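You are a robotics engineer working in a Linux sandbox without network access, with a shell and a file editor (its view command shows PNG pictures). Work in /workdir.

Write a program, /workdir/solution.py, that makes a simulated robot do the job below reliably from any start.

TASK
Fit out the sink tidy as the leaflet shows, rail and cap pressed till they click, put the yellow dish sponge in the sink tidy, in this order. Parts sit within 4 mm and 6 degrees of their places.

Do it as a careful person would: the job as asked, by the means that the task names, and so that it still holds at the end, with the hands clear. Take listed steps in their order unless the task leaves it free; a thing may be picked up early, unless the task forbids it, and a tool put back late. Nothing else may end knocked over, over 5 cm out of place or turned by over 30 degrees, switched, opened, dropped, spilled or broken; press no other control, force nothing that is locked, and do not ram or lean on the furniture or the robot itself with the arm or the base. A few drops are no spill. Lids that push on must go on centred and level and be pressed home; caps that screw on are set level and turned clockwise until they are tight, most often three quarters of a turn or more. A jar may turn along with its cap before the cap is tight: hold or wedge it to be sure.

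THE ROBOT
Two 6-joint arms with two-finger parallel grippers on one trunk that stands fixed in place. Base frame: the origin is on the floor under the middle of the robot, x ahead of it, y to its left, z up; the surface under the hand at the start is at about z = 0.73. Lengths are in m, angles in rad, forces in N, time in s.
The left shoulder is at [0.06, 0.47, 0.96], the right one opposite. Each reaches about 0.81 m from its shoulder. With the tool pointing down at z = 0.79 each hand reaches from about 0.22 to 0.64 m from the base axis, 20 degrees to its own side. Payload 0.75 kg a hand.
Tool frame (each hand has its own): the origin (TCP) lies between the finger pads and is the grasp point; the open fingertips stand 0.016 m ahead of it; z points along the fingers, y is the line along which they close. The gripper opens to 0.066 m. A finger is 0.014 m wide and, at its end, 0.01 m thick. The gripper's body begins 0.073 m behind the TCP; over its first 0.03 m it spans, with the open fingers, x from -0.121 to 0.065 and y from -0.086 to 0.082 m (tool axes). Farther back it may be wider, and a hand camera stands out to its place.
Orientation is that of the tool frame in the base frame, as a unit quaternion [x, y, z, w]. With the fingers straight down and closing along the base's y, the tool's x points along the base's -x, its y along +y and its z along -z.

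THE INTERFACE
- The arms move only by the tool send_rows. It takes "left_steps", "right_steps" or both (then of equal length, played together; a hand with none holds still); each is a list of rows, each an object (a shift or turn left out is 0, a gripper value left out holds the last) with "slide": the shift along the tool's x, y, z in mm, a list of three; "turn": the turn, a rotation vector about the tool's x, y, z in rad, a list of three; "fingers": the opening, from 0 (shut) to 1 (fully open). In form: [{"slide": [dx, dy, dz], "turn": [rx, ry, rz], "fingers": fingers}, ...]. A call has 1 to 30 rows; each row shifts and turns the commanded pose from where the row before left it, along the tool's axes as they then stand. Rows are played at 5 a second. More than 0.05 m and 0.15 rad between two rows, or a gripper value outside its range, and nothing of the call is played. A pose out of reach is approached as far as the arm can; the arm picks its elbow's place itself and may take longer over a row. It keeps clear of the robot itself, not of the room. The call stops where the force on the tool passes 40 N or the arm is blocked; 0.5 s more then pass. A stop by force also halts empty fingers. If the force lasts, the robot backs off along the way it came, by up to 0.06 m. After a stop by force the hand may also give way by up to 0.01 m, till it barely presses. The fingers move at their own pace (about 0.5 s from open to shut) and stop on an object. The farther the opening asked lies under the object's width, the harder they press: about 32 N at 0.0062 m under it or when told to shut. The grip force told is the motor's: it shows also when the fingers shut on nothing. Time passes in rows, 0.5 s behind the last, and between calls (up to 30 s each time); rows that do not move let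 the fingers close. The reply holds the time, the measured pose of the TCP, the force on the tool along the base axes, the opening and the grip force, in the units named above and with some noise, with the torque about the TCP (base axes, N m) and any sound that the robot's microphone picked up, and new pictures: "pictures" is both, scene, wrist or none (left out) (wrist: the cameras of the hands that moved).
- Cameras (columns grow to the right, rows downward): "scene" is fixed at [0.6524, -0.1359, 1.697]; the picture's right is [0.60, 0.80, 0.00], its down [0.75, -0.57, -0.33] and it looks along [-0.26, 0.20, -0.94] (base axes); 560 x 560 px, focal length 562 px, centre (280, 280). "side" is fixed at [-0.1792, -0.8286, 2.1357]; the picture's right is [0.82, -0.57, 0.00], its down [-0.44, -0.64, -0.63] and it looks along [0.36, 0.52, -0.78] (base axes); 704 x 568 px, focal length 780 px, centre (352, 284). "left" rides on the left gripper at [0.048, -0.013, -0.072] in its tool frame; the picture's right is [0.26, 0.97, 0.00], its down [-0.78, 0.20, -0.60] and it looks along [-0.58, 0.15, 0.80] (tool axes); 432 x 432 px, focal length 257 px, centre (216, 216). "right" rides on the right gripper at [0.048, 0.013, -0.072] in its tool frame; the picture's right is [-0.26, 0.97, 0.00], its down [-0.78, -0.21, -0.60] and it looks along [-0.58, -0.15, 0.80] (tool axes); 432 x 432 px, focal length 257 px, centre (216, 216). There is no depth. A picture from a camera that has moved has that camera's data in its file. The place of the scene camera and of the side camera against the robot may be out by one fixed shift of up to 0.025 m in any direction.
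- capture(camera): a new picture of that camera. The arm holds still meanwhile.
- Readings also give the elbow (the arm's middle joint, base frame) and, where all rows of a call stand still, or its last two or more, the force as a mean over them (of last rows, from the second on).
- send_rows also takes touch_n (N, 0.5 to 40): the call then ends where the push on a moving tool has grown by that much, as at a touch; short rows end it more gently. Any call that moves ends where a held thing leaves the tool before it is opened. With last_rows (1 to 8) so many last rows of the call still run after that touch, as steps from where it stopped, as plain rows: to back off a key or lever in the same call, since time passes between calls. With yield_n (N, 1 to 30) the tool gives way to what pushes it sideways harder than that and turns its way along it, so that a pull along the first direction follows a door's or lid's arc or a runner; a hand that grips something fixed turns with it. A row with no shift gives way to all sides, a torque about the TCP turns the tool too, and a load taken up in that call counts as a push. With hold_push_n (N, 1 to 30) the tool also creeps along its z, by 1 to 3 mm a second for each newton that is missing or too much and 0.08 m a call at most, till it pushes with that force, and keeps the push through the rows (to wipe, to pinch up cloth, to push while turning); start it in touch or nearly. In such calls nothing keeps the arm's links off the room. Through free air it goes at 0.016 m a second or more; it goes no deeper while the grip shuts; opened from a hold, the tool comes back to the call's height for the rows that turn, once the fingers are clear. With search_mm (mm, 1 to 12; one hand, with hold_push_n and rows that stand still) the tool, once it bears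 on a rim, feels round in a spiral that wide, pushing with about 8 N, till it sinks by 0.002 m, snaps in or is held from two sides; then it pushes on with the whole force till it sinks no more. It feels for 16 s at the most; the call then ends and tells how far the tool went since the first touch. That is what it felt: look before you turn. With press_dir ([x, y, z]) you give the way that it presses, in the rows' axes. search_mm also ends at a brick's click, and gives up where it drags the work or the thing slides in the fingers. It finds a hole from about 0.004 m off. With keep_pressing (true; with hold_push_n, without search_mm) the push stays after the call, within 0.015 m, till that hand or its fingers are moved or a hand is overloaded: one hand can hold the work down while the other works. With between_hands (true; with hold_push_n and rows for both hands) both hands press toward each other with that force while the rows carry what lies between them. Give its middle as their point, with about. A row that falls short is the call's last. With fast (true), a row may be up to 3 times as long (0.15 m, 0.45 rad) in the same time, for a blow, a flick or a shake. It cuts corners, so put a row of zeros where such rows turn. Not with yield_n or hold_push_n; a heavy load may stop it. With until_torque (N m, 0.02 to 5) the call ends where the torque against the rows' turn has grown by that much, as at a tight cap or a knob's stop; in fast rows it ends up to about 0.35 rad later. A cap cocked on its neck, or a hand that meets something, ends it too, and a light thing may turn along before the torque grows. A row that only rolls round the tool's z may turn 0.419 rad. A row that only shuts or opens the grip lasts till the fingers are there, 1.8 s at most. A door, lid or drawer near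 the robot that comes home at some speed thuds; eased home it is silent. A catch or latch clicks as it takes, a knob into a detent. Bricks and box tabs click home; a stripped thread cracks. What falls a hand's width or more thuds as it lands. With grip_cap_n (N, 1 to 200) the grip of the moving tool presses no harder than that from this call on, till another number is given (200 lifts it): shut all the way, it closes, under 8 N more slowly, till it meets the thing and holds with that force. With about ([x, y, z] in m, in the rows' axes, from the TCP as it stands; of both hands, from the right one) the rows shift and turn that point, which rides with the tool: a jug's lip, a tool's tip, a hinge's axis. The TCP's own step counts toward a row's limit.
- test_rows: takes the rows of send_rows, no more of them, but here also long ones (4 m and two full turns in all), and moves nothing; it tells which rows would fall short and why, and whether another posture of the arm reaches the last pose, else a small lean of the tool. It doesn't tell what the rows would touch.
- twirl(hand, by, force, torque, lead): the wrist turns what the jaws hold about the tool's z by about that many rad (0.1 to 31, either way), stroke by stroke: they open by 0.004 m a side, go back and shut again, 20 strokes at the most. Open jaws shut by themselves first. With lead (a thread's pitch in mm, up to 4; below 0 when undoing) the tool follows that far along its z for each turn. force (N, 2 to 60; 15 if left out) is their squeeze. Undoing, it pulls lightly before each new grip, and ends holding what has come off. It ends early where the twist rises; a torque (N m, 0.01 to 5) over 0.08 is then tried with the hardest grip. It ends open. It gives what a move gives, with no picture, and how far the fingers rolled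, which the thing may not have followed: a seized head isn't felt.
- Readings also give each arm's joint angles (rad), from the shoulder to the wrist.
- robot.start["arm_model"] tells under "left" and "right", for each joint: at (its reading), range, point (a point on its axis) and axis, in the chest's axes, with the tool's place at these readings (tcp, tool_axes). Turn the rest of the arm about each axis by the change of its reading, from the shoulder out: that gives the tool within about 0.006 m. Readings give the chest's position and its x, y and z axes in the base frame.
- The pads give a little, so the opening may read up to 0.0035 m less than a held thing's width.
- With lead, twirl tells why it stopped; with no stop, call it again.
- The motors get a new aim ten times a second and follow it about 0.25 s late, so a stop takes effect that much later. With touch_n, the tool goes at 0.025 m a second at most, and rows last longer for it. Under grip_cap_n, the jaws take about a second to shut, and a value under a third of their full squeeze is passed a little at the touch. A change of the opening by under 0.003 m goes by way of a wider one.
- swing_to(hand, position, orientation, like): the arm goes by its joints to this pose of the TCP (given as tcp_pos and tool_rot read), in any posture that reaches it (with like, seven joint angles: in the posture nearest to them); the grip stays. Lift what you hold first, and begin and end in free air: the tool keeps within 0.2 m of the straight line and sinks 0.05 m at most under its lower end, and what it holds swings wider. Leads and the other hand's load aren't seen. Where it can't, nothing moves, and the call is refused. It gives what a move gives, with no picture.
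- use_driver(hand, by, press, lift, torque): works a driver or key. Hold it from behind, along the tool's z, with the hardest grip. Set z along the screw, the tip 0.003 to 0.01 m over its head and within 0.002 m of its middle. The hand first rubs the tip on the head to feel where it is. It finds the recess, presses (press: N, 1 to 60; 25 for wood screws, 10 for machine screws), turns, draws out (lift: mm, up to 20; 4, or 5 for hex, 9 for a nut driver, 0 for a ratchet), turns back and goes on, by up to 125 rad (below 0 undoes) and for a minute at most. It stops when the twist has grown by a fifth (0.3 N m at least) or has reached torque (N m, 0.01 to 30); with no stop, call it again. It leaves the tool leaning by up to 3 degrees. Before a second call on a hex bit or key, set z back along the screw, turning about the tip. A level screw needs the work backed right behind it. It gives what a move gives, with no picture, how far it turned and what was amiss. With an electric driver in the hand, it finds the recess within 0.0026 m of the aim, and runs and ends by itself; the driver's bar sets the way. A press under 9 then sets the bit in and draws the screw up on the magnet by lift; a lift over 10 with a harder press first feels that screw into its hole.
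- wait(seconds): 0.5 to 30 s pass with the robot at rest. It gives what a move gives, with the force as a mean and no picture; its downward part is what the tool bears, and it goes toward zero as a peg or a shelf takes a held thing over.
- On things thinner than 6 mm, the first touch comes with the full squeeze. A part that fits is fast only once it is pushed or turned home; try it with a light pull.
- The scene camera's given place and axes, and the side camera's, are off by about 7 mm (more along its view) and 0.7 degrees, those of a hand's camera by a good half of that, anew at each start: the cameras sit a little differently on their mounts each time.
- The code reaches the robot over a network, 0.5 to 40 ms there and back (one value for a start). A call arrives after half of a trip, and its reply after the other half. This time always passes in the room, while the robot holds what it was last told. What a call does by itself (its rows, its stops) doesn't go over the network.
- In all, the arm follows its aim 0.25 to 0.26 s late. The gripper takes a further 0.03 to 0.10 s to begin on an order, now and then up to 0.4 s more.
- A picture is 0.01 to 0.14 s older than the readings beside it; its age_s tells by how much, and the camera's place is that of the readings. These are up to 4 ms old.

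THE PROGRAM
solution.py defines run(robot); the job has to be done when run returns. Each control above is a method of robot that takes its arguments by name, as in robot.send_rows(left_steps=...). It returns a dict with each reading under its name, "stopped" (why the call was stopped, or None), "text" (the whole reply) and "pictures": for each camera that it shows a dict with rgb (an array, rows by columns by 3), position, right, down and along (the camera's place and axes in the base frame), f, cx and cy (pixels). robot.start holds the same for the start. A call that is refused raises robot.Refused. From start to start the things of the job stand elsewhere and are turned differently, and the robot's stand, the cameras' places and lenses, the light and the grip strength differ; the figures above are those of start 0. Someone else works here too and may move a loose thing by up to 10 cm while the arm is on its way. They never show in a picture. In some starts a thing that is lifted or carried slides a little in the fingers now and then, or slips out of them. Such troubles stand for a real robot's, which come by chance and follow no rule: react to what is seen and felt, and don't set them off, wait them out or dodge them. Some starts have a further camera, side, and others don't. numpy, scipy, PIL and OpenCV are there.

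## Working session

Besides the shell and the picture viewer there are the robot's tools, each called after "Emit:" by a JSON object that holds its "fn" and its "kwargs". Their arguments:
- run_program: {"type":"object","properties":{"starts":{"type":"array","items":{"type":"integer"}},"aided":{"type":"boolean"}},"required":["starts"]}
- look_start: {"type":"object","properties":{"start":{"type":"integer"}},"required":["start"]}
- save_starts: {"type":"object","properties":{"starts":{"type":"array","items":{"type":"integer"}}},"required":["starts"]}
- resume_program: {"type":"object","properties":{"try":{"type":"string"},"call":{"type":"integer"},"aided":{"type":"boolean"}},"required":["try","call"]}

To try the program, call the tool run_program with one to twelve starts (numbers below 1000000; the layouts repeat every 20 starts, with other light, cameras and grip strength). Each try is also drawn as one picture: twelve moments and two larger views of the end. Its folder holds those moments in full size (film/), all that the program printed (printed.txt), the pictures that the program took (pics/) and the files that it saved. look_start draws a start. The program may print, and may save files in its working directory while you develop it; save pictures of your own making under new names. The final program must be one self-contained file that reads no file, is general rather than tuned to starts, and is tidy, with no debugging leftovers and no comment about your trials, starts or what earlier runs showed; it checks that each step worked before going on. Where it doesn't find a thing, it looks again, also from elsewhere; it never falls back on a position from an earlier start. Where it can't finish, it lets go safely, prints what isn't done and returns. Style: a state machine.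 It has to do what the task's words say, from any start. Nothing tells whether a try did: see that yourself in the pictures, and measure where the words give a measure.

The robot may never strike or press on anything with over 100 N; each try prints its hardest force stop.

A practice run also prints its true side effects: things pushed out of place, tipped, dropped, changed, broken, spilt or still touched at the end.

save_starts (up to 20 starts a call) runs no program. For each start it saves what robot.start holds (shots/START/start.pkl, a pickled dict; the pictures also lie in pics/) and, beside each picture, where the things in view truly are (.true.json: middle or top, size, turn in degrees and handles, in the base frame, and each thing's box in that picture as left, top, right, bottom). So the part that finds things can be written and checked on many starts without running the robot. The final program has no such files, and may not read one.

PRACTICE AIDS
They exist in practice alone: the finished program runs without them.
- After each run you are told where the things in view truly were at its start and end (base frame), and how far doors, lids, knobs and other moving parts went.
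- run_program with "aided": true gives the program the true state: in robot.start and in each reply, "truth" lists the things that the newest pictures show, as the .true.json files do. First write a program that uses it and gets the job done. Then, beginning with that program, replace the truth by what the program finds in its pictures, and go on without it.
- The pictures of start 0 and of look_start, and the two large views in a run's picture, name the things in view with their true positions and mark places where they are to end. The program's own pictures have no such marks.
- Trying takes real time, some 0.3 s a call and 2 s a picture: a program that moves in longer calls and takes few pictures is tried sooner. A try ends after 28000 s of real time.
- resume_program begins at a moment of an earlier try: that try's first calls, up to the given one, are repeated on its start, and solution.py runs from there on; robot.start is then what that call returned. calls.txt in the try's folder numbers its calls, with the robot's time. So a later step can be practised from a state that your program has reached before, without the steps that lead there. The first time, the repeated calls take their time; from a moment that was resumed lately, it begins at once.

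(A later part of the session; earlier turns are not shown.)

```bash
cd /workdir && cat src/j_steps.py
```

```text
# ---------------------------------------------------------------- the steps of the leaflet

def spins(count):
    return [pose(rz(2 * np.pi * k / count)) for k in range(count)]


def seats(points, count, tilts=(0,), half_length=0):
    """Poses of a thing on its base, each with a cost for being tilted or off the first point."""
    return [((norm(np.subtract(point, points[0])) / 32) ** 2 + (tilt / 25) ** 2,
             shift(MM * (point + UP * half_length * abs(np.sin(tilt * DEG)))) @ spin @ pose(ry(tilt * DEG)))
            for point, spin, tilt in product(points, spins(count), tilts)]


PITCHES = (-30, -15, 0, 10, 20, 30, 40)
LEANING = PITCHES + (-42, 48, 58)
STEEP = LEANING + (-135, -120, -105, -88, -70, -55, 70, 88, 105, 120)
ROLLS = (0,) + tuple(side * roll for roll in (15, 28, 40, 55, 70, 80, 88, 96, 104) for side in (1, -1))


@dataclass(eq=False)
class Grasp:
    cost: float
    T: np.ndarray       # the tool's pose in the thing's frame
    width: float        # between the fingers

    @property
    def wide(self):
        return min(self.width + 0.02, FULL_WIDTH)

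    @property
    def loose(self):
        return self.width + 0.009


def grasps(width, points, depths=(0,), yaws=(0,), pitches=PITCHES, rolls=(0,), cost=0):
    """Grasps that reach so far past a point; leaning and later choices cost more."""
    return [Grasp(cost + aside + (pitch / 45) ** 2 + (roll / 35) ** 2 + (depths[0] - depth) / 8,
                  tool_pose(T[:3, 3], yaw * DEG, pitch * DEG, roll * DEG) @ shift(0, 0, depth * MM), width * MM)
            for (aside, T), depth, yaw, pitch, roll in product(seats(points, 1), depths, yaws, pitches, rolls)]


@dataclass(eq=False)
class Step:
    name: str
    base: str           # the thing that it goes into or onto, or None for the table
    seats: list         # (cost, pose on the base) when it is home
    symmetry: list
    grasps: list
    square: tuple       # its axes that shut fingers turn square to the line along which they close
    depth: float        # from first meeting the base to being home
    play: float         # how well it has to be aimed
    clicks: bool = False
    watched: tuple = ()     # points of it that its own hand's camera cannot see
    squeeze: float = 200
    slack: tuple = (2.8 * MM, 4 * DEG)

    def towards(self, base, local):
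        """The same move, but to another place."""
        return replace(self, base=base, seats=[(0, local @ spin) for spin in self.symmetry], clicks=False,
                       depth=self.depth if base else 0.01, play=self.play if base else 3 * MM)

    def is_home(self, belief, lenience=1):
        if self.name not in belief.things or self.base not in belief.things or belief.parent[self.name] in HANDS:
            return False
        local = inv(belief.pose(self.base)) @ belief.pose(self.name)
        turn = wrap(yaw_of(local), np.pi) if self.name in ("grid", "rail") else 0
        errors = norm((local[:3, 3] - self.seats[0][1][:3, 3]) * [1, 1, 0.6]), np.hypot(tilt_of(local), turn)
        return all(error < lenience * limit for error, limit in zip(errors, self.slack))


STEPS = [
    Step("grid", "tidy", seats([(-31.1, 0, 5)], 2), spins(2),
         grasps(11.6, [(87, 0, 53), (87, 12, 53), (87, -12, 53)], yaws=(90, -90), pitches=LEANING + (-55, 70)),
         square=(1, 2), depth=0.031, play=1.2 * MM),
    Step("rail", "tidy", seats([(-31.1, 73.6, 7.5)], 2), spins(2),
         grasps(14.4, [(0, 0, 114.6), (-30, 0, 114.6)], (3.6, -10), pitches=PITCHES + (48,), rolls=ROLLS),
         square=(0,), depth=0.0295, play=1.0 * MM, clicks=True, watched=((-75, 0, 3), (75, 0, 3)),
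         slack=(6 * MM, 6 * DEG)),
    Step("bottle", "tidy", seats([(94.7, 31.4, 5)], 24), spins(24),
         grasps(51.4, [(0, 0, 68)], (0, -10), pitches=STEEP) + grasps(51.4, [(0, 0, 40), (0, 0, 15)], (-5,), pitches=STEEP, cost=3),
         square=(2,), depth=0.031, play=1.2 * MM),
    Step("cap", "bottle", seats([(0, 0, 97.5)], 24), spins(24), grasps(27.2, [(0, 0, 11)], (-8.5, -12), pitches=STEEP),
         square=(2,), depth=0.0095, play=1.0 * MM, clicks=True, slack=(6 * MM, 10 * DEG)),
    Step("brush", "tidy", seats([(94.9, -31.2, 5)], 24), spins(24),
         grasps(37.4, [(0, 0, 64)], (-6, -11), pitches=STEEP) + grasps(46, [(0, 0, 30), (0, 0, 14)], (-6,), pitches=STEEP, cost=3),
         square=(2,), depth=0.031, play=1.0 * MM),
    Step("sponge", "tidy", seats([(-31, 0, 12), (-45, 0, 12), (-15, 0, 12), (-45, 0, 22), (-15, 0, 22)], 24, (0, -25, 25), 43),
         spins(2), grasps(54, [(0, 0, 29), (-15, 0, 29), (15, 0, 29)], pitches=LEANING),
         square=(0, 2), depth=0.024, play=4 * MM, squeeze=8, slack=(35 * MM, 25 * DEG)),
]
IN_BLOCK = ("block", shift(0, 0, 0.008))
HOVER = 0.015
NEAR = 0.035
LIFT = 0.05
SKIM = 0.002
EASY, HARD = 2.5, 9.0


def plan_place(room, step, grasp):
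    """The cost and the pose of the seat that a hand with this grasp gets into and out of with most ease."""
    base, options = room.belief.pose(step.base), []

    def joints(T):
        return room.belief.joints_for(room.hand, T)
    for cost, seat in step.seats:
        T = base @ seat @ grasp.T
        if strain(joints(T)) < np.inf:
            options.append((cost + max(strain(joints(near)) for near in (T, raised(T, LIFT), backed(T))), seat))

    def tightness(seat):
        T, worst = base @ seat @ grasp.T, 0
        for near in [T] + [move(T, k * BACK_OFF / 3) for k in (1, 2, 3) for move in (raised, backed)]:
            worst = max(worst, crowding(room.clearance(joints(near), grasp.loose))) if worst < np.inf else worst
        return worst
    return cheapest(options, tightness)


def known_ground(belief):
    """The half-planes around all things' feet, within which there is sure to be table."""
    feet = [apply(belief.pose(name), SHAPES[name].points[SHAPES[name].points[:, 2] < 0.005]) for name in belief.things]
    return ConvexHull(np.vstack(feet)[:, :2]).equations


def free_spots(belief, name, rest, ground):
    """Poses of a thing on the known and free part of the table: some midway between the arms, some handy for one."""
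    dots = np.vstack([apply(belief.pose(other), SHAPES[other].dots) for other in belief.things if other != name])
    corners = apply(rest, SHAPES[name].points)
    low, high = corners.min(0)[:2], corners.max(0)[:2]
    spots = np.mgrid[0.2:0.7:0.02, -0.5:0.5:0.02].reshape(2, -1).T
    reach = np.array([norm(spots - SHOULDER[hand][:2], axis=1) for hand in HANDS])
    turns = [0] if name in ROUND and rest is UPRIGHT else np.arange(0, 360, 45) * DEG
    for yaw, unhandy in product(turns, (reach.max(0), abs(reach.min(0) - 0.42))):
        chosen = []
        for spot in spots[np.argsort(unhandy)]:
            T = on_table(*spot, yaw)
            known = (apply(T, corners)[:, :2] @ ground[:, :2].T + ground[:, 2]).max() < 0
            if known and all(norm(spot - other) > 0.05 for other in chosen):
                local = apply(inv(T), dots)[:, :2]
                if np.maximum(low - local, local - high).max(1).min() > 0.02:
                    chosen.append(spot)
                    yield T @ rest
            if len(chosen) == max(2, 8 // len(turns)):
                break


class Planner:
    """Finds the easiest way home for a thing: straight, or by way of the table, upright or lying."""

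    def __init__(self, belief, step, ground):
        self.belief, self.step, self.ground = belief, step, ground
        self.here = step.towards(None, belief.pose(step.name))
        self.grasps = sorted(step.grasps, key=lambda grasp: grasp.cost)
        rooms = {hand: Room(belief, hand, without=[step.name]) for hand in HANDS}
        self.ease = lru_cache(None)(lambda hand, place, grasp: plan_place(rooms[hand], place, grasp))

    def move(self, places, limit):
        """The cost, hand and grasp of the easiest move between two places."""
        best = (np.inf, None, None)
        for grasp, hand in product(self.grasps, HANDS):
            cost = grasp.cost
            for place in places:
                cost += self.ease(hand, place, grasp)[0] if cost < limit else np.inf
            if cost < limit:
                best, limit = (cost, hand, grasp), cost
        return best

    def detours(self, rest):
        """Pairs of a free spot on the table and a place to go on to from there, with what the rest of the way costs."""
        step = self.step
        for T in free_spots(self.belief, step.name, rest, self.ground):
            spot = step.towards(None, T)
            yield spot, step, 0.5
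            if rest is not UPRIGHT and step.name != "rail":
                yield spot, step.towards(None, on_table(*T[:2, 3])), 3

    def plan(self):
        """The step, hand and grasp of the next move; no hand if there is none."""
        name, target = self.step.name, self.step
        least, hand, grasp = self.move((self.here, target), np.inf)
        note("direct", name, least, hand)  # dev
        ways = [(EASY, UPRIGHT)] * (name != "rail")
        ways += [(HARD, resting(name, TOPPLED[name][0]))] * int(tilt_of(self.belief.pose(name)) > 1)
        seating = self.move((target,), least)[0]
        for good_enough, rest in ways:
            for spot, onward, extra in self.detours(rest) if least > good_enough + seating or not hand else ():
                first = self.move((self.here, spot), least - extra)
                cost = first[0] + extra + self.move((onward, spot), least - extra - first[0])[0]
                if cost < least:
                    least, target, (hand, grasp) = cost, spot, first[1:]
                    note("detour", spot.seats[0][1][:2, 3], first[0], cost)  # dev
        if hand:
            held = self.ease(hand, self.here, grasp)[1]
            grasp = replace(grasp, T=inv(self.belief.pose(name)) @ held @ grasp.T)
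        return target, hand, grasp
```

Emit:
{"fn": "run_program", "kwargs": {"starts": [10,19,25,17,14,22,29,30,31,32,33,34], "aided": true}}

```text
start 10: the program ran to its end; ended at 773 s after 415 calls; force stops 0; side effects: none; picture: runs/022_start10/film.png
truly, at the start (base frame, m): sink tidy middle [0.448, -0.055, 0.748], turned -91.0 degrees; drain grid middle [0.614, 0.027, 0.76], turned -97.0 degrees; soap bottle middle [0.433, -0.291, 0.783], turned 15.0 degrees; pot brush middle [0.537, -0.307, 0.769], turned -164.0 degrees; cloth rail middle [0.638, -0.26, 0.799], turned -77.0 degrees; soap cap middle [0.623, -0.11, 0.743], turned -147.0 degrees; dish sponge middle [0.544, 0.244, 0.75]; sink tidy top [0.44, -0.024, 0.741], turned -91.0 degrees; rail block middle [0.638, -0.26, 0.75], turned -77.0 degrees
truly, at the end (base frame, m): sink tidy middle [0.448, -0.055, 0.748], turned -91.0 degrees; drain grid middle [0.441, -0.024, 0.765], turned -91.0 degrees; soap bottle middle [0.468, -0.152, 0.788], turned -30.0 degrees; pot brush middle [0.407, -0.148, 0.774], turned -124.0 degrees; cloth rail middle [0.514, -0.025, 0.799], turned -91.0 degrees; soap cap middle [0.468, -0.152, 0.846], turned -78.0 degrees; dish sponge middle [0.443, -0.024, 0.757]; sink tidy top [0.44, -0.024, 0.741], turned -91.0 degrees; dish sponge middle [0.547, 0.328, 0.75]; steel bowl middle [0.546, 0.286, 0.767], turned -92.0 degrees
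The tidy is fitted out and the sponge is in it.

start 19: the program ran to its end; ended at 994 s after 512 calls; force stops 0; side effects: none; picture: runs/022_start19/film.png
truly, at the start (base frame, m): sink tidy middle [0.442, -0.051, 0.748], turned 104.0 degrees; drain grid middle [0.619, 0.04, 0.76], turned -90.0 degrees; soap bottle middle [0.473, -0.282, 0.783], turned 40.0 degrees; pot brush middle [0.381, -0.279, 0.769], turned 173.0 degrees; cloth rail middle [0.639, -0.209, 0.799], turned -99.0 degrees; soap cap middle [0.565, -0.261, 0.743], turned 177.0 degrees; dish sponge middle [0.519, 0.256, 0.75]; sink tidy top [0.457, -0.079, 0.741], turned 104.0 degrees; steel bowl middle [0.513, 0.298, 0.767], turned -82.0 degrees; rail block middle [0.639, -0.209, 0.75], turned -99.0 degrees; dish sponge middle [0.507, 0.34, 0.75]
truly, at the end (base frame, m): sink tidy middle [0.442, -0.051, 0.748], turned 104.0 degrees; drain grid middle [0.459, -0.08, 0.765], turned -75.0 degrees; soap bottle middle [0.397, 0.036, 0.788], turned -50.0 degrees; pot brush middle [0.561, -0.002, 0.769], turned 73.0 degrees; cloth rail middle [0.386, -0.097, 0.799], turned -76.0 degrees; soap cap middle [0.397, 0.036, 0.846], turned -125.0 degrees; dish sponge middle [0.519, 0.256, 0.75]; sink tidy top [0.457, -0.079, 0.741], turned 104.0 degrees; dish sponge middle [0.507, 0.34, 0.75]; steel bowl middle [0.513, 0.298, 0.767], turned -82.0 degrees
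Not done: brush, sponge

start 25: the program ran to its end; ended at 723 s after 399 calls; force stops 0; side effects: none; picture: runs/022_start25/film.png
truly, at the start (base frame, m): sink tidy middle [0.438, 0.106, 0.748], turned -101.0 degrees; drain grid middle [0.616, 0.149, 0.76], turned -92.0 degrees; soap bottle middle [0.414, -0.144, 0.783], turned -69.0 degrees; pot brush middle [0.546, -0.158, 0.769], turned -59.0 degrees; cloth rail middle [0.648, -0.159, 0.799], turned -85.0 degrees; soap cap middle [0.496, -0.236, 0.743], turned 14.0 degrees; dish sponge middle [0.491, 0.381, 0.75]; sink tidy top [0.435, 0.138, 0.741], turned -101.0 degrees; steel bowl middle [0.493, 0.423, 0.767], turned -92.0 degrees
truly, at the end (base frame, m): sink tidy middle [0.439, 0.108, 0.748], turned -100.0 degrees; drain grid middle [0.435, 0.141, 0.765], turned -101.0 degrees; soap bottle middle [0.444, 0.012, 0.788], turned 111.0 degrees; pot brush middle [0.383, 0.024, 0.774], turned -46.0 degrees; cloth rail middle [0.509, 0.127, 0.799], turned -100.0 degrees; soap cap middle [0.444, 0.012, 0.846], turned -80.0 degrees; dish sponge middle [0.433, 0.14, 0.757]; sink tidy top [0.436, 0.14, 0.741], turned -100.0 degrees; steel bowl middle [0.493, 0.423, 0.767], turned -92.0 degrees; dish sponge middle [0.494, 0.465, 0.75]
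The tidy is fitted out and the sponge is in it.

start 17: the program ran to its end; ended at 587 s after 316 calls; force stops 0; side effects: none; picture: runs/022_start17/film.png
truly, at the start (base frame, m): sink tidy middle [0.339, 0.004, 0.748], turned -101.0 degrees; drain grid middle [0.52, 0.064, 0.76], turned -88.0 degrees; soap bottle middle [0.352, -0.235, 0.783], turned -166.0 degrees; pot brush middle [0.673, -0.169, 0.769], turned -127.0 degrees; cloth rail middle [0.536, -0.176, 0.799], turned -79.0 degrees; soap cap middle [0.409, -0.304, 0.743], turned -16.0 degrees; dish sponge middle [0.384, 0.336, 0.75]; sink tidy top [0.337, 0.036, 0.741], turned -101.0 degrees; steel bowl middle [0.386, 0.378, 0.767], turned -92.0 degrees; dish sponge middle [0.387, 0.42, 0.75]; leaflet middle [0.701, 0.101, 0.863], turned -91.0 degrees; rail block middle [0.536, -0.176, 0.75], turned -79.0 degrees
truly, at the end (base frame, m): sink tidy middle [0.339, 0.004, 0.748], turned -101.0 degrees; drain grid middle [0.338, 0.034, 0.765], turned -101.0 degrees; soap bottle middle [0.344, -0.093, 0.788], turned 150.0 degrees; pot brush middle [0.682, -0.256, 0.752], turned -157.0 degrees; cloth rail middle [0.409, 0.022, 0.799], turned -101.0 degrees; soap cap middle [0.344, -0.093, 0.846], turned 116.0 degrees; dish sponge middle [0.384, 0.336, 0.75]; sink tidy top [0.337, 0.036, 0.741], turned -101.0 degrees; dish sponge middle [0.387, 0.42, 0.75]; steel bowl middle [0.386, 0.378, 0.767], turned -92.0 degrees
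Not done: brush, sponge

start 14: the program ran to its end; ended at 884 s after 451 calls; force stops 0; side effects: none; picture: runs/022_start14/film.png
truly, at the start (base frame, m): sink tidy middle [0.409, -0.003, 0.748], turned 86.0 degrees; drain grid middle [0.568, 0.055, 0.76], turned -90.0 degrees; soap bottle middle [0.436, -0.3, 0.783], turned 162.0 degrees; pot brush middle [0.331, -0.201, 0.769], turned 92.0 degrees; cloth rail middle [0.579, -0.164, 0.799], turned -80.0 degrees; soap cap middle [0.405, -0.194, 0.743], turned 112.0 degrees; dish sponge middle [0.478, 0.321, 0.75]; sink tidy top [0.415, -0.035, 0.741], turned 86.0 degrees; rail block middle [0.579, -0.164, 0.75], turned -80.0 degrees
truly, at the end (base frame, m): sink tidy middle [0.409, -0.003, 0.748], turned 86.0 degrees; drain grid middle [0.415, -0.035, 0.765], turned -94.0 degrees; soap bottle middle [0.393, 0.093, 0.788], turned -101.0 degrees; pot brush middle [0.453, 0.088, 0.774], turned -125.0 degrees; cloth rail middle [0.342, -0.029, 0.799], turned -94.0 degrees; soap cap middle [0.393, 0.093, 0.846], turned 29.0 degrees; dish sponge middle [0.414, -0.02, 0.757]; sink tidy top [0.415, -0.035, 0.741], turned 86.0 degrees; dish sponge middle [0.464, 0.404, 0.75]; steel bowl middle [0.471, 0.362, 0.767], turned -80.0 degrees
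The tidy is fitted out and the sponge is in it.

start 22: the program ran to its end; ended at 745 s after 382 calls; force stops 0; side effects: none; picture: runs/022_start22/film.png
truly, at the start (base frame, m): sink tidy middle [0.353, 0.044, 0.748], turned -94.0 degrees; drain grid middle [0.519, 0.09, 0.76], turned -90.0 degrees; soap bottle middle [0.287, -0.173, 0.783], turned -168.0 degrees; pot brush middle [0.666, -0.216, 0.769], turned -129.0 degrees; cloth rail middle [0.513, -0.187, 0.799], turned -68.0 degrees; soap cap middle [0.313, -0.318, 0.743], turned -173.0 degrees; dish sponge middle [0.403, 0.328, 0.75]; sink tidy top [0.348, 0.076, 0.741], turned -94.0 degrees; steel bowl middle [0.393, 0.369, 0.767], turned -77.0 degrees; dish sponge middle [0.384, 0.41, 0.75]; leaflet middle [0.699, 0.116, 0.863], turned -87.0 degrees
truly, at the end (base frame, m): sink tidy middle [0.353, 0.044, 0.748], turned -94.0 degrees; drain grid middle [0.346, 0.076, 0.765], turned -94.0 degrees; soap bottle middle [0.367, -0.051, 0.788], turned 147.0 degrees; pot brush middle [0.307, -0.044, 0.774], turned -139.0 degrees; cloth rail middle [0.421, 0.07, 0.799], turned -94.0 degrees; soap cap middle [0.367, -0.051, 0.846], turned -77.0 degrees; dish sponge middle [0.347, 0.077, 0.757]; sink tidy top [0.348, 0.076, 0.741], turned -94.0 degrees; dish sponge middle [0.384, 0.41, 0.75]; steel bowl middle [0.393, 0.369, 0.767], turned -77.0 degrees
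The tidy is fitted out and the sponge is in it.

start 29: the program ran to its end; ended at 643 s after 352 calls; force stops 0; side effects: none; picture: runs/022_start29/film.png
truly, at the start (base frame, m): sink tidy middle [0.371, -0.144, 0.748], turned -90.0 degrees; drain grid middle [0.538, -0.061, 0.76], turned -90.0 degrees; soap bottle middle [0.281, -0.367, 0.783], turned 80.0 degrees; pot brush middle [0.465, -0.365, 0.769], turned 14.0 degrees; cloth rail middle [0.571, -0.279, 0.799], turned -93.0 degrees; soap cap middle [0.356, -0.348, 0.743], turned 103.0 degrees; dish sponge middle [0.408, 0.147, 0.75]; sink tidy top [0.362, -0.113, 0.741], turned -90.0 degrees; steel bowl middle [0.403, 0.189, 0.767], turned -83.0 degrees; dish sponge middle [0.399, 0.23, 0.75]; rail block middle [0.571, -0.279, 0.75], turned -93.0 degrees; leaflet middle [0.728, -0.044, 0.863], turned -89.0 degrees
truly, at the end (base frame, m): sink tidy middle [0.371, -0.144, 0.748], turned -90.0 degrees; drain grid middle [0.361, -0.112, 0.765], turned -89.0 degrees; soap bottle middle [0.393, -0.238, 0.788], turned -13.0 degrees; pot brush middle [0.332, -0.239, 0.774], turned -12.0 degrees; cloth rail middle [0.436, -0.113, 0.799], turned -89.0 degrees; soap cap middle [0.393, -0.238, 0.846], turned -61.0 degrees; dish sponge middle [0.361, -0.1, 0.757]; sink tidy top [0.363, -0.113, 0.741], turned -90.0 degrees; dish sponge middle [0.399, 0.23, 0.75]; steel bowl middle [0.403, 0.189, 0.767], turned -83.0 degrees
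The tidy is fitted out and the sponge is in it.

start 30: the program ran to its end; ended at 675 s after 365 calls; force stops 0; side effects: none; picture: runs/022_start30/film.png
truly, at the start (base frame, m): sink tidy middle [0.448, -0.055, 0.748], turned -91.0 degrees; drain grid middle [0.614, 0.027, 0.76], turned -97.0 degrees; soap bottle middle [0.433, -0.291, 0.783], turned 15.0 degrees; pot brush middle [0.537, -0.307, 0.769], turned -164.0 degrees; cloth rail middle [0.638, -0.26, 0.799], turned -77.0 degrees; soap cap middle [0.623, -0.11, 0.743], turned -147.0 degrees; dish sponge middle [0.544, 0.244, 0.75]; sink tidy top [0.44, -0.024, 0.741], turned -91.0 degrees; rail block middle [0.638, -0.26, 0.75], turned -77.0 degrees; steel bowl middle [0.546, 0.286, 0.767], turned -92.0 degrees; dish sponge middle [0.547, 0.328, 0.75]
truly, at the end (base frame, m): sink tidy middle [0.448, -0.055, 0.748], turned -91.0 degrees; drain grid middle [0.441, -0.024, 0.765], turned -91.0 degrees; soap bottle middle [0.469, -0.148, 0.788], turned -15.0 degrees; pot brush middle [0.406, -0.148, 0.774], turned -15.0 degrees; cloth rail middle [0.514, -0.026, 0.799], turned -91.0 degrees; soap cap middle [0.469, -0.148, 0.846], turned -85.0 degrees; dish sponge middle [0.442, -0.02, 0.757]; sink tidy top [0.44, -0.024, 0.741], turned -91.0 degrees; dish sponge middle [0.547, 0.328, 0.75]; steel bowl middle [0.546, 0.286, 0.767], turned -92.0 degrees
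The tidy is fitted out and the sponge is in it.

start 31: the program ran to its end; ended at 791 s after 389 calls; force stops 0; side effects: none; picture: runs/022_start31/film.png
truly, at the start (base frame, m): sink tidy middle [0.34, -0.084, 0.748], turned 76.0 degrees; drain grid middle [0.53, -0.029, 0.76], turned 90.0 degrees; soap bottle middle [0.396, -0.289, 0.783], turned -134.0 degrees; pot brush middle [0.274, -0.308, 0.769], turned -162.0 degrees; cloth rail middle [0.56, -0.25, 0.799], turned -86.0 degrees; soap cap middle [0.484, -0.357, 0.743], turned -122.0 degrees; dish sponge middle [0.422, 0.204, 0.75]; sink tidy top [0.34, -0.116, 0.741], turned 76.0 degrees; steel bowl middle [0.415, 0.246, 0.767], turned -80.0 degrees; dish sponge middle [0.408, 0.287, 0.75]; rail block middle [0.56, -0.25, 0.75], turned -86.0 degrees
truly, at the end (base frame, m): sink tidy middle [0.34, -0.084, 0.748], turned 76.0 degrees; drain grid middle [0.341, -0.115, 0.765], turned 76.0 degrees; soap bottle middle [0.341, 0.011, 0.788], turned 76.0 degrees; pot brush middle [0.401, -0.003, 0.774], turned -151.0 degrees; cloth rail middle [0.269, -0.098, 0.799], turned 76.0 degrees; soap cap middle [0.341, 0.011, 0.846], turned 46.0 degrees; dish sponge middle [0.342, -0.104, 0.757]; sink tidy top [0.34, -0.116, 0.741], turned 76.0 degrees; dish sponge middle [0.408, 0.287, 0.75]; steel bowl middle [0.415, 0.246, 0.767], turned -80.0 degrees
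The tidy is fitted out and the sponge is in it.

start 32: the program ran to its end; ended at 670 s after 323 calls; force stops 0; side effects: none; picture: runs/022_start32/film.png
truly, at the start (base frame, m): sink tidy middle [0.414, -0.085, 0.748], turned -93.0 degrees; drain grid middle [0.577, -0.051, 0.76], turned -87.0 degrees; soap bottle middle [0.345, -0.29, 0.783], turned 103.0 degrees; pot brush middle [0.427, -0.441, 0.769], turned -56.0 degrees; cloth rail middle [0.58, -0.361, 0.799], turned -85.0 degrees; soap cap middle [0.386, -0.365, 0.743], turned -49.0 degrees; dish sponge middle [0.445, 0.192, 0.75]; sink tidy top [0.407, -0.053, 0.741], turned -93.0 degrees; steel bowl middle [0.438, 0.234, 0.767], turned -81.0 degrees; dish sponge middle [0.432, 0.275, 0.75]; leaflet middle [0.761, -0.058, 0.863], turned -89.0 degrees; rail block middle [0.58, -0.361, 0.75], turned -85.0 degrees
truly, at the end (base frame, m): sink tidy middle [0.414, -0.085, 0.748], turned -93.0 degrees; drain grid middle [0.408, -0.054, 0.765], turned -93.0 degrees; soap bottle middle [0.432, -0.182, 0.788], turned 87.0 degrees; pot brush middle [0.37, -0.176, 0.774], turned 119.0 degrees; cloth rail middle [0.481, -0.057, 0.799], turned -93.0 degrees; soap cap middle [0.432, -0.182, 0.846], turned -22.0 degrees; dish sponge middle [0.409, -0.054, 0.757]; sink tidy top [0.407, -0.053, 0.741], turned -93.0 degrees; dish sponge middle [0.432, 0.275, 0.75]; steel bowl middle [0.438, 0.234, 0.767], turned -81.0 degrees; rail block middle [0.579, -0.361, 0.75], turned -85.0 degrees
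The tidy is fitted out and the sponge is in it.

start 33: the program ran to its end; ended at 702 s after 372 calls; force stops 0; side effects: none; picture: runs/022_start33/film.png
truly, at the start (base frame, m): sink tidy middle [0.308, -0.002, 0.748], turned -89.0 degrees; drain grid middle [0.473, 0.061, 0.76], turned -90.0 degrees; soap bottle middle [0.268, -0.224, 0.783], turned -82.0 degrees; pot brush middle [0.354, -0.226, 0.769], turned 133.0 degrees; cloth rail middle [0.476, -0.255, 0.799], turned -91.0 degrees; soap cap middle [0.228, -0.325, 0.743], turned -137.0 degrees; dish sponge middle [0.335, 0.262, 0.75]; sink tidy top [0.299, 0.029, 0.741], turned -89.0 degrees; steel bowl middle [0.338, 0.304, 0.767], turned -95.0 degrees; dish sponge middle [0.342, 0.346, 0.75]; leaflet middle [0.646, 0.034, 0.863], turned -90.0 degrees; rail block middle [0.476, -0.255, 0.75], turned -91.0 degrees
truly, at the end (base frame, m): sink tidy middle [0.308, -0.002, 0.748], turned -89.0 degrees; drain grid middle [0.299, 0.029, 0.765], turned -89.0 degrees; soap bottle middle [0.333, -0.097, 0.788], turned 84.0 degrees; pot brush middle [0.269, -0.097, 0.774], turned 101.0 degrees; cloth rail middle [0.373, 0.03, 0.799], turned -89.0 degrees; soap cap middle [0.333, -0.097, 0.846], turned -171.0 degrees; dish sponge middle [0.304, 0.031, 0.757]; sink tidy top [0.299, 0.029, 0.741], turned -89.0 degrees; dish sponge middle [0.342, 0.346, 0.75]; steel bowl middle [0.338, 0.304, 0.767], turned -95.0 degrees; rail block middle [0.476, -0.255, 0.75], turned -91.0 degrees
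The tidy is fitted out and the sponge is in it.

start 34: the program ran to its end; ended at 1431 s after 670 calls; force stops 0; side effects: none; picture: runs/022_start34/film.png
truly, at the start (base frame, m): sink tidy middle [0.409, -0.003, 0.748], turned 86.0 degrees; drain grid middle [0.568, 0.055, 0.76], turned -90.0 degrees; soap bottle middle [0.436, -0.3, 0.783], turned 162.0 degrees; pot brush middle [0.331, -0.201, 0.769], turned 92.0 degrees; cloth rail middle [0.579, -0.164, 0.799], turned -80.0 degrees; soap cap middle [0.405, -0.194, 0.743], turned 112.0 degrees; dish sponge middle [0.478, 0.321, 0.75]; sink tidy top [0.415, -0.035, 0.741], turned 86.0 degrees; rail block middle [0.579, -0.164, 0.75], turned -80.0 degrees; steel bowl middle [0.471, 0.362, 0.767], turned -80.0 degrees; dish sponge middle [0.464, 0.404, 0.75]
truly, at the end (base frame, m): sink tidy middle [0.409, -0.003, 0.748], turned 86.0 degrees; drain grid middle [0.414, -0.035, 0.765], turned -94.0 degrees; soap bottle middle [0.436, -0.3, 0.783], turned 162.0 degrees; pot brush middle [0.331, -0.201, 0.769], turned 92.0 degrees; cloth rail middle [0.382, -0.068, 0.778], turned -83.0 degrees; soap cap middle [0.405, -0.194, 0.743], turned 112.0 degrees; dish sponge middle [0.478, 0.321, 0.75]; sink tidy top [0.415, -0.035, 0.741], turned 86.0 degrees; dish sponge middle [0.464, 0.404, 0.75]; steel bowl middle [0.471, 0.362, 0.767], turned -80.0 degrees
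Not done: rail, bottle, cap, brush, sponge
```

```bash
cd /workdir && cat src/h_arm.py src/i_plan.py dev/tail.py
```

```text
# ---------------------------------------------------------------- driving an arm

PLAY = np.array([0.004, 0.013, 0.009, 0.003, 0.003, 0.003])
STIFFNESS = np.array([43, 265, 227, 10.4, 37, 10.4])
FULL_WIDTH = 0.066
RUN_UP = 0.011


def between(hand, a, b, step):
    """Joint angles from a (left out) to b, close enough together to make one row each."""
    shares = np.linspace(0, 1, 2 + int(abs(b - a).max() / 0.03))
    poses = [forward(hand, a + s * (b - a)) for s in shares]
    gaps = [gap(A, B) for A, B in zip(poses, poses[1:])]
    cost = np.cumsum([0] + [max(norm(d[:3]) / step, norm(d[3:]) / 0.14, 1e-9) for d in gaps])
    return [a + s * (b - a) for s in np.interp(np.linspace(0, cost[-1], 1 + int(np.ceil(cost[-1])))[1:], cost, shares)]


class Arm:
    """Drives one arm by joint angles, making up for its sag and the play in its joints."""

    def __init__(self, robot, belief, hand):
        self.robot, self.belief, self.hand = robot, belief, hand
        self.sag = np.array([0, -0.023, -0.01, 0, 0, 0])
        self.command = self.q + self.sag
        self.reply = robot.start

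    @property
    def q(self):
        return self.belief.joints[self.hand]

    @property
    def pose(self):
        return self.belief.pose(self.hand)

    @property
    def width(self):
        return self.belief.width[self.hand]

    def swing(self, q):
        T = forward(self.hand, q + self.sag)
        self.reply = self.robot.swing_to(hand=self.hand, position=list(T[:3, 3]),
                                         orientation=list(Rotation.from_matrix(T[:3, :3]).as_quat()))
        self.belief.take(self.reply)
        self.command = q + self.sag

    def send(self, rows, **options):
        """Plays the rows; tells whether all of them were played."""
        for k in range(0, len(rows), 30):
            self.reply = self.robot.send_rows(**{self.hand + "_steps": rows[k:k + 30]}, **options)
            self.belief.take(self.reply)
            if self.reply["stopped"]:
                self.command = self.q + self.sag
                return False
        return True

    def play(self, commands, step=0.04, rest=1, **options):
        rows = []
        for command in commands:
            for q in between(self.hand, self.command, command, step):
                change = inv(forward(self.hand, self.command)) @ forward(self.hand, q)
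                rows.append({"slide": list(change[:3, 3] / MM), "turn": list(rotvec(change))})
                self.command = q
        return self.send(rows + [{"slide": [0, 0, 0]}] * rest, **options)

    def follow(self, path, step=0.04, learn=True, **options):
        """Goes through the joint angles of the path, taking up the play before each change of way."""
        commands, last, way = [], self.q, np.full(6, 9.0)
        for q in path:
            before, way = way, np.clip((q - last) / 0.0015, -1, 1)
            if abs(way - before).max() > 1:
                commands.append(last + self.sag + way * PLAY)
            commands.append(q + self.sag + way * PLAY)
            last = q
        done = self.play(commands, step, **options)
        if done and learn:
            moved = abs(way) == 1
            self.sag[moved] = (self.command - way * PLAY - self.q)[moved]
        return done

    def line(self, *poses, **options):
        """Goes along straight lines through the given true poses of the tool."""
        path, start = [], self.pose
        for end in poses:
            change = gap(start, end)
            count = 1 + int(norm(change[:3]) / 0.015)
            path += [self.belief.joints_for(self.hand, nudge(start, change * (k + 1) / count)) for k in range(count)]
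            start = end
        return self.follow(path, **options)

    def glide(self, start, end, step=0.0015, **options):
        """Moves on slowly by the way between two poses, which leaves every joint's lag as it is."""
        change = gap(start, end)
        path = [self.belief.joints_for(self.hand, nudge(start, change * share)) for share in np.linspace(0, 1, 4)]
        return self.play([self.command + q - path[0] for q in path[1:]], step, **options)

    def arrive(self, goal, way, point=(0, 0, 0), tolerance=1.0 * MM, tries=5):
        """Runs up to a pose along a way, each joint from one side, until a point of the tool is well in line."""
        q, back = (self.belief.joints_for(self.hand, shift(-distance * way) @ goal) for distance in (0, RUN_UP))
        side = np.where(q < back, -1, 1)
        for _ in range(tries):
            lag = self.sag + side * PLAY
            if not (self.play([back + lag - side * (2 * PLAY + 0.005)], 0.015, rest=0)
                    and self.play([back + lag], 0.004, rest=0) and self.play([q + lag], 0.0015)):
                return False
            error = apply(self.pose, point) - apply(goal, point)
            note("  arrive", error / MM, gap(goal, self.pose)[3:] / DEG)  # dev
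            if norm(error) > 0.013:
                return False
            self.sag += 0.7 * (q - self.q)
            if norm(error - 0.7 * way * (way @ error)) < tolerance:
                break
        return True

    def push(self, rest, force, point):
        """Aims so far past a resting command that the soft joints press straight down at a point of the tool."""
        J = lever(self.pose[:3, :3] @ point) @ links(self.hand, self.q + self.belief.offsets[self.hand])[3]
        return self.play([rest - force * J[2] / STIFFNESS], 0.004, rest=2)

    def grip(self, width, **options):
        return self.send([{"fingers": float(np.clip(width / FULL_WIDTH, 0, 1))}], **options)


# ---------------------------------------------------------------- planning

PARK = {hand: backward(hand, tool_pose((0.28, side * 0.45, 1.05), -side * 70 * DEG)) for hand, side in zip(HANDS, (1, -1))}
OTHER = dict(zip(HANDS, HANDS[::-1]))
BERTH = {"leaflet": 0.01, "bowl": 0.004, "stand": 0.012, "arm": 0.025}
BACK_OFF = 0.07
BRUSH_BY = 0.005


def raised(T, height):
    return shift(0, 0, height) @ T


def backed(T, distance=BACK_OFF):
    return T @ shift(0, 0, -distance)


def within_reach(hand, T):
    wrist = T[:3, 3] - WRIST * T[:3, 2] - SHOULDER[hand]
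    return shift(wrist * min(0, 0.58 / norm(wrist) - 1)) @ T


def strain(q):
    """How awkward a posture is; infinite if the arm cannot take it."""
    room = room_in_joints(q)
    if room < 0.03:
        return np.inf
    return 4 * max(0, 0.3 - room) + 2 * max(0, 1.0 - q[2]) ** 2 + 2 * max(0, 0.7 - q[4]) ** 2 + 0.1 * q[3] ** 2


def crowding(clearance):
    """How bad it is to have so little room; brushing past a thing is the last resort."""
    return np.inf if clearance < -BRUSH_BY else 2.5 * max(0, 1 - clearance / 0.018) ** 2 + max(0, 4 - clearance / MM)


class Room:
    """What one hand must keep clear of, as points on the surfaces of things and of the other arm."""

    def __init__(self, belief, hand, without=()):
        self.belief, self.hand = belief, hand
        bodies = [(SHAPES[name], belief.pose(name), BERTH.get(name, 0)) for name in belief.things
                  if not belief.rides_on(name, (hand, *without))]
        bodies += [(shape, T, BERTH["arm"]) for shape, T in belief.robot_parts(OTHER[hand]).values()]
        self.dots = np.vstack([apply(T, shape.dots) for shape, T, _ in bodies])
        self.berth = np.concatenate([np.full(len(shape.dots), berth) for shape, _, berth in bodies])

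    def distance(self, shape, T):
        near = np.square(self.dots - apply(T, shape.middle)).sum(1) < (shape.radius + 0.06) ** 2
        return (shape.distance(apply(inv(T), self.dots[near])) - self.berth[near]).min() if near.any() else 0.05

    def clearance(self, q, width, load=None):
        """The least distance of the hand, and of a load (shape, pose in the hand), from all else."""
        parts = self.belief.robot_parts(self.hand, q, width)
        del parts[self.hand, "upper arm"]
        bodies = [(PADDED.get(part, shape), T) for (_, part), (shape, T) in parts.items()]
        bodies += [(load[0], parts[self.hand, "gripper"][1] @ load[1])] if load else []
        return min(min(self.distance(shape, T), 6 * (apply(T, shape.points)[:, 2].min() - TABLE_Z)) for shape, T in bodies)

    def route(self, goal, load=None):
        """Joint angles that lead to the goal, as low over the things as leaves good room."""
        hand, start, width = self.hand, self.belief.joints[self.hand], self.belief.width[self.hand]
        ends = [(forward(hand, q)[:3, 3], 0.8 * self.clearance(q, width, load)) for q in (start, goal)]

        def lifted(q, z):
            T = forward(hand, q)
            return np.clip(backward(hand, within_reach(hand, raised(T, max(0, z - T[2, 3])))), LOWEST_JOINTS, HIGHEST_JOINTS)

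        def slack(path, worst):
            least = 0
            for a, b in zip([start] + path, path):
                for q in between(hand, a, b, 0.02):
                    p = forward(hand, q)[:3, 3]
                    need = min(0.03, *(room + 0.25 * norm(p - end) for end, room in ends))
                    least = min(least, self.clearance(q, width, load) - need)
                    if least < worst:
                        return least
            return least
        best, most = None, -np.inf
        for detour in ([], [PARK[hand]]):
            for z in np.arange(min(p[2] for p, _ in ends), 1.12, 0.035):
                path = [lifted(start, z), *detour, lifted(goal, z), goal]
                room = slack(path, most)
                if room > most:
                    best, most = path, room
                if most > -0.002:
                    return best
        note("tight route", most)  # dev
        return best if most > -0.02 else None


def cheapest(options, extra):
    """The least (cost, option) of options given as (first cost, option), with a dearer cost added where it matters."""
    best = (np.inf, None)
    for cost, option in sorted(options, key=lambda entry: entry[0]):
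        if cost >= best[0]:
            break
        cost += extra(option)
        if cost < best[0]:
            best = (cost, option)
    return best


def best_viewpoint(belief, hand, targets, shunned):
    """The cost and the joint angles for a close view of all target points, best not along the shunned way."""
    room, centre, options = Room(belief, hand), np.mean(targets, axis=0), []
    hiding = [(SHAPES[name], belief.pose(name)) for name in belief.things] + list(belief.robot_parts(OTHER[hand]).values())
    for yaw, slope, lean, distance in product(np.arange(-180, 180, 15) * DEG, np.array([25, 38, 52, 65]) * DEG,
                                              np.array([18, 38]) * DEG, (0.18, 0.23, 0.29, 0.36, 0.45)):
        way = rz(yaw) @ [np.cos(slope), 0, -np.sin(slope)]
        T = tool_pose(centre - distance * way, yaw, np.pi / 2 - slope - lean) @ shift(-belief.mount[hand][:3, 3])
        q = belief.joints_for(hand, T)
        options.append((0.5 * strain(q) + 5 * distance + 2 * abs(way @ shunned) ** 2, q))

    def hindrance(q):
        if room.clearance(q, FULL_WIDTH) < 0.025:
            return np.inf
        parts = belief.robot_parts(hand, q, FULL_WIDTH)
        camera = parts[hand, "gripper"][1] @ belief.mount[hand]
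        rays, local = targets - camera[:3, 3], apply(inv(camera), targets)
        hidden = abs(local[:, :2]).max(1) > 0.72 * local[:, 2]
        for shape, T in hiding + [parts[hand, "finger+"], parts[hand, "finger-"]]:
            hidden |= shape.cast(apply(inv(T), camera[:3, 3]), rays @ T[:3, :3])[0] < 1 - 0.015 / norm(rays, axis=1)
        return 4 * hidden.mean()
    return cheapest(options, hindrance)


import pickle, time
np.set_printoptions(precision=1, suppress=True, linewidth=200)
DEV = dict(t=0.0, n=0, look=0, truth={}, log=None, t0=time.time())
def fmt(a):
    if isinstance(a, (float, np.floating)): return '%.2f' % a
    if isinstance(a, np.ndarray): return '[' + ' '.join(('%.3f' if abs(a).max() < .9 and a.size < 6 else '%.1f') % x for x in a.ravel()) + ']'
    return str(a)
def note(*a):
    if DEV['log'] is None: DEV['log'] = open('log.txt', 'w')
    print('%d %.0fs' % (DEV['n'], DEV['t']), *map(fmt, a), file=DEV['log'], flush=True)
def note_before(job, views):
    DEV['before'] = job.belief.save()
TRUE = {'sink tidy': ('tidy', (0, 8, 18)), 'drain grid': ('grid', (0, 0, 30)), 'cloth rail': ('rail', (0, 0, 61)), 'soap bottle': ('bottle', (0, 0, 53.5)),
        'soap cap': ('cap', (0, 0, 13.3)), 'pot brush': ('brush', (0, 0, 39)), 'rail block': ('block', (0, 0, 20))}
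def note_after(job, views):
    B = job.belief; out = []
    for name, t in DEV['truth'].items():
        if name in TRUE and TRUE[name][0] in B.things and 'centre' in t:
            n, c = TRUE[name]
            if job.step is None or n in (job.step.name, job.step.base):
                out += [n, (apply(B.pose(n), MM * np.array(c)) - t['centre']) / MM, '%.0f' % (0 if n in ROUND else wrap(yaw_of(B.pose(n)) - t['yaw'] * DEG, np.pi) / DEG)]
    DEV['truth'] = {}
    note('  look#%d' % DEV['look'], *[v.name for v in views], *out)
    pickle.dump(dict(before=DEV.pop('before', None), after=B.save(), step=job.step and job.step.name, hand=job.hand, seat=job.seat,
                     views=[{k: x for k, x in vars(v).items() if k != 'outlines'} for v in views]), open('look%03d.pkl' % DEV['look'], 'wb'))
    DEV['look'] += 1
robot_keys = {'stopped', 'text', 'time_s', 'chest position', 'chest axes', 'pictures', 'truth', 'stops so far', 'taken'}
class Spy:
    def __init__(s, robot): s.r = robot; s.start = robot.start; s.Refused = robot.Refused; s.calls = []
    def __getattr__(s, k):
        def call(**kw):
            r = getattr(s.r, k)(**kw); DEV['n'] += 1; DEV['t'] = r.get('time_s', DEV['t'])
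            tr = r.get('truth')
            if tr:
                for t in (tr['things'] if isinstance(tr, dict) and 'things' in tr else tr): DEV['truth'][t['name']] = t
            if r.get('stopped'): note('STOPPED', r['stopped'])
            for key in r:
                if key not in robot_keys and not key.startswith(('left', 'right')): note('TEXT', key, str(r[key])[:200])
            s.calls.append((k, kw, {a: b for a, b in r.items() if a != 'pictures'}))
            return r
        return call
plain_run = run
def run(robot):
    spy = Spy(robot)
    try: plain_run(spy)
    except Exception:
        import traceback; note(traceback.format_exc()); raise
    finally:
        pickle.dump(spy.calls, open('calls.pkl', 'wb')); note('END real %.0fs' % (time.time() - DEV['t0']))
```

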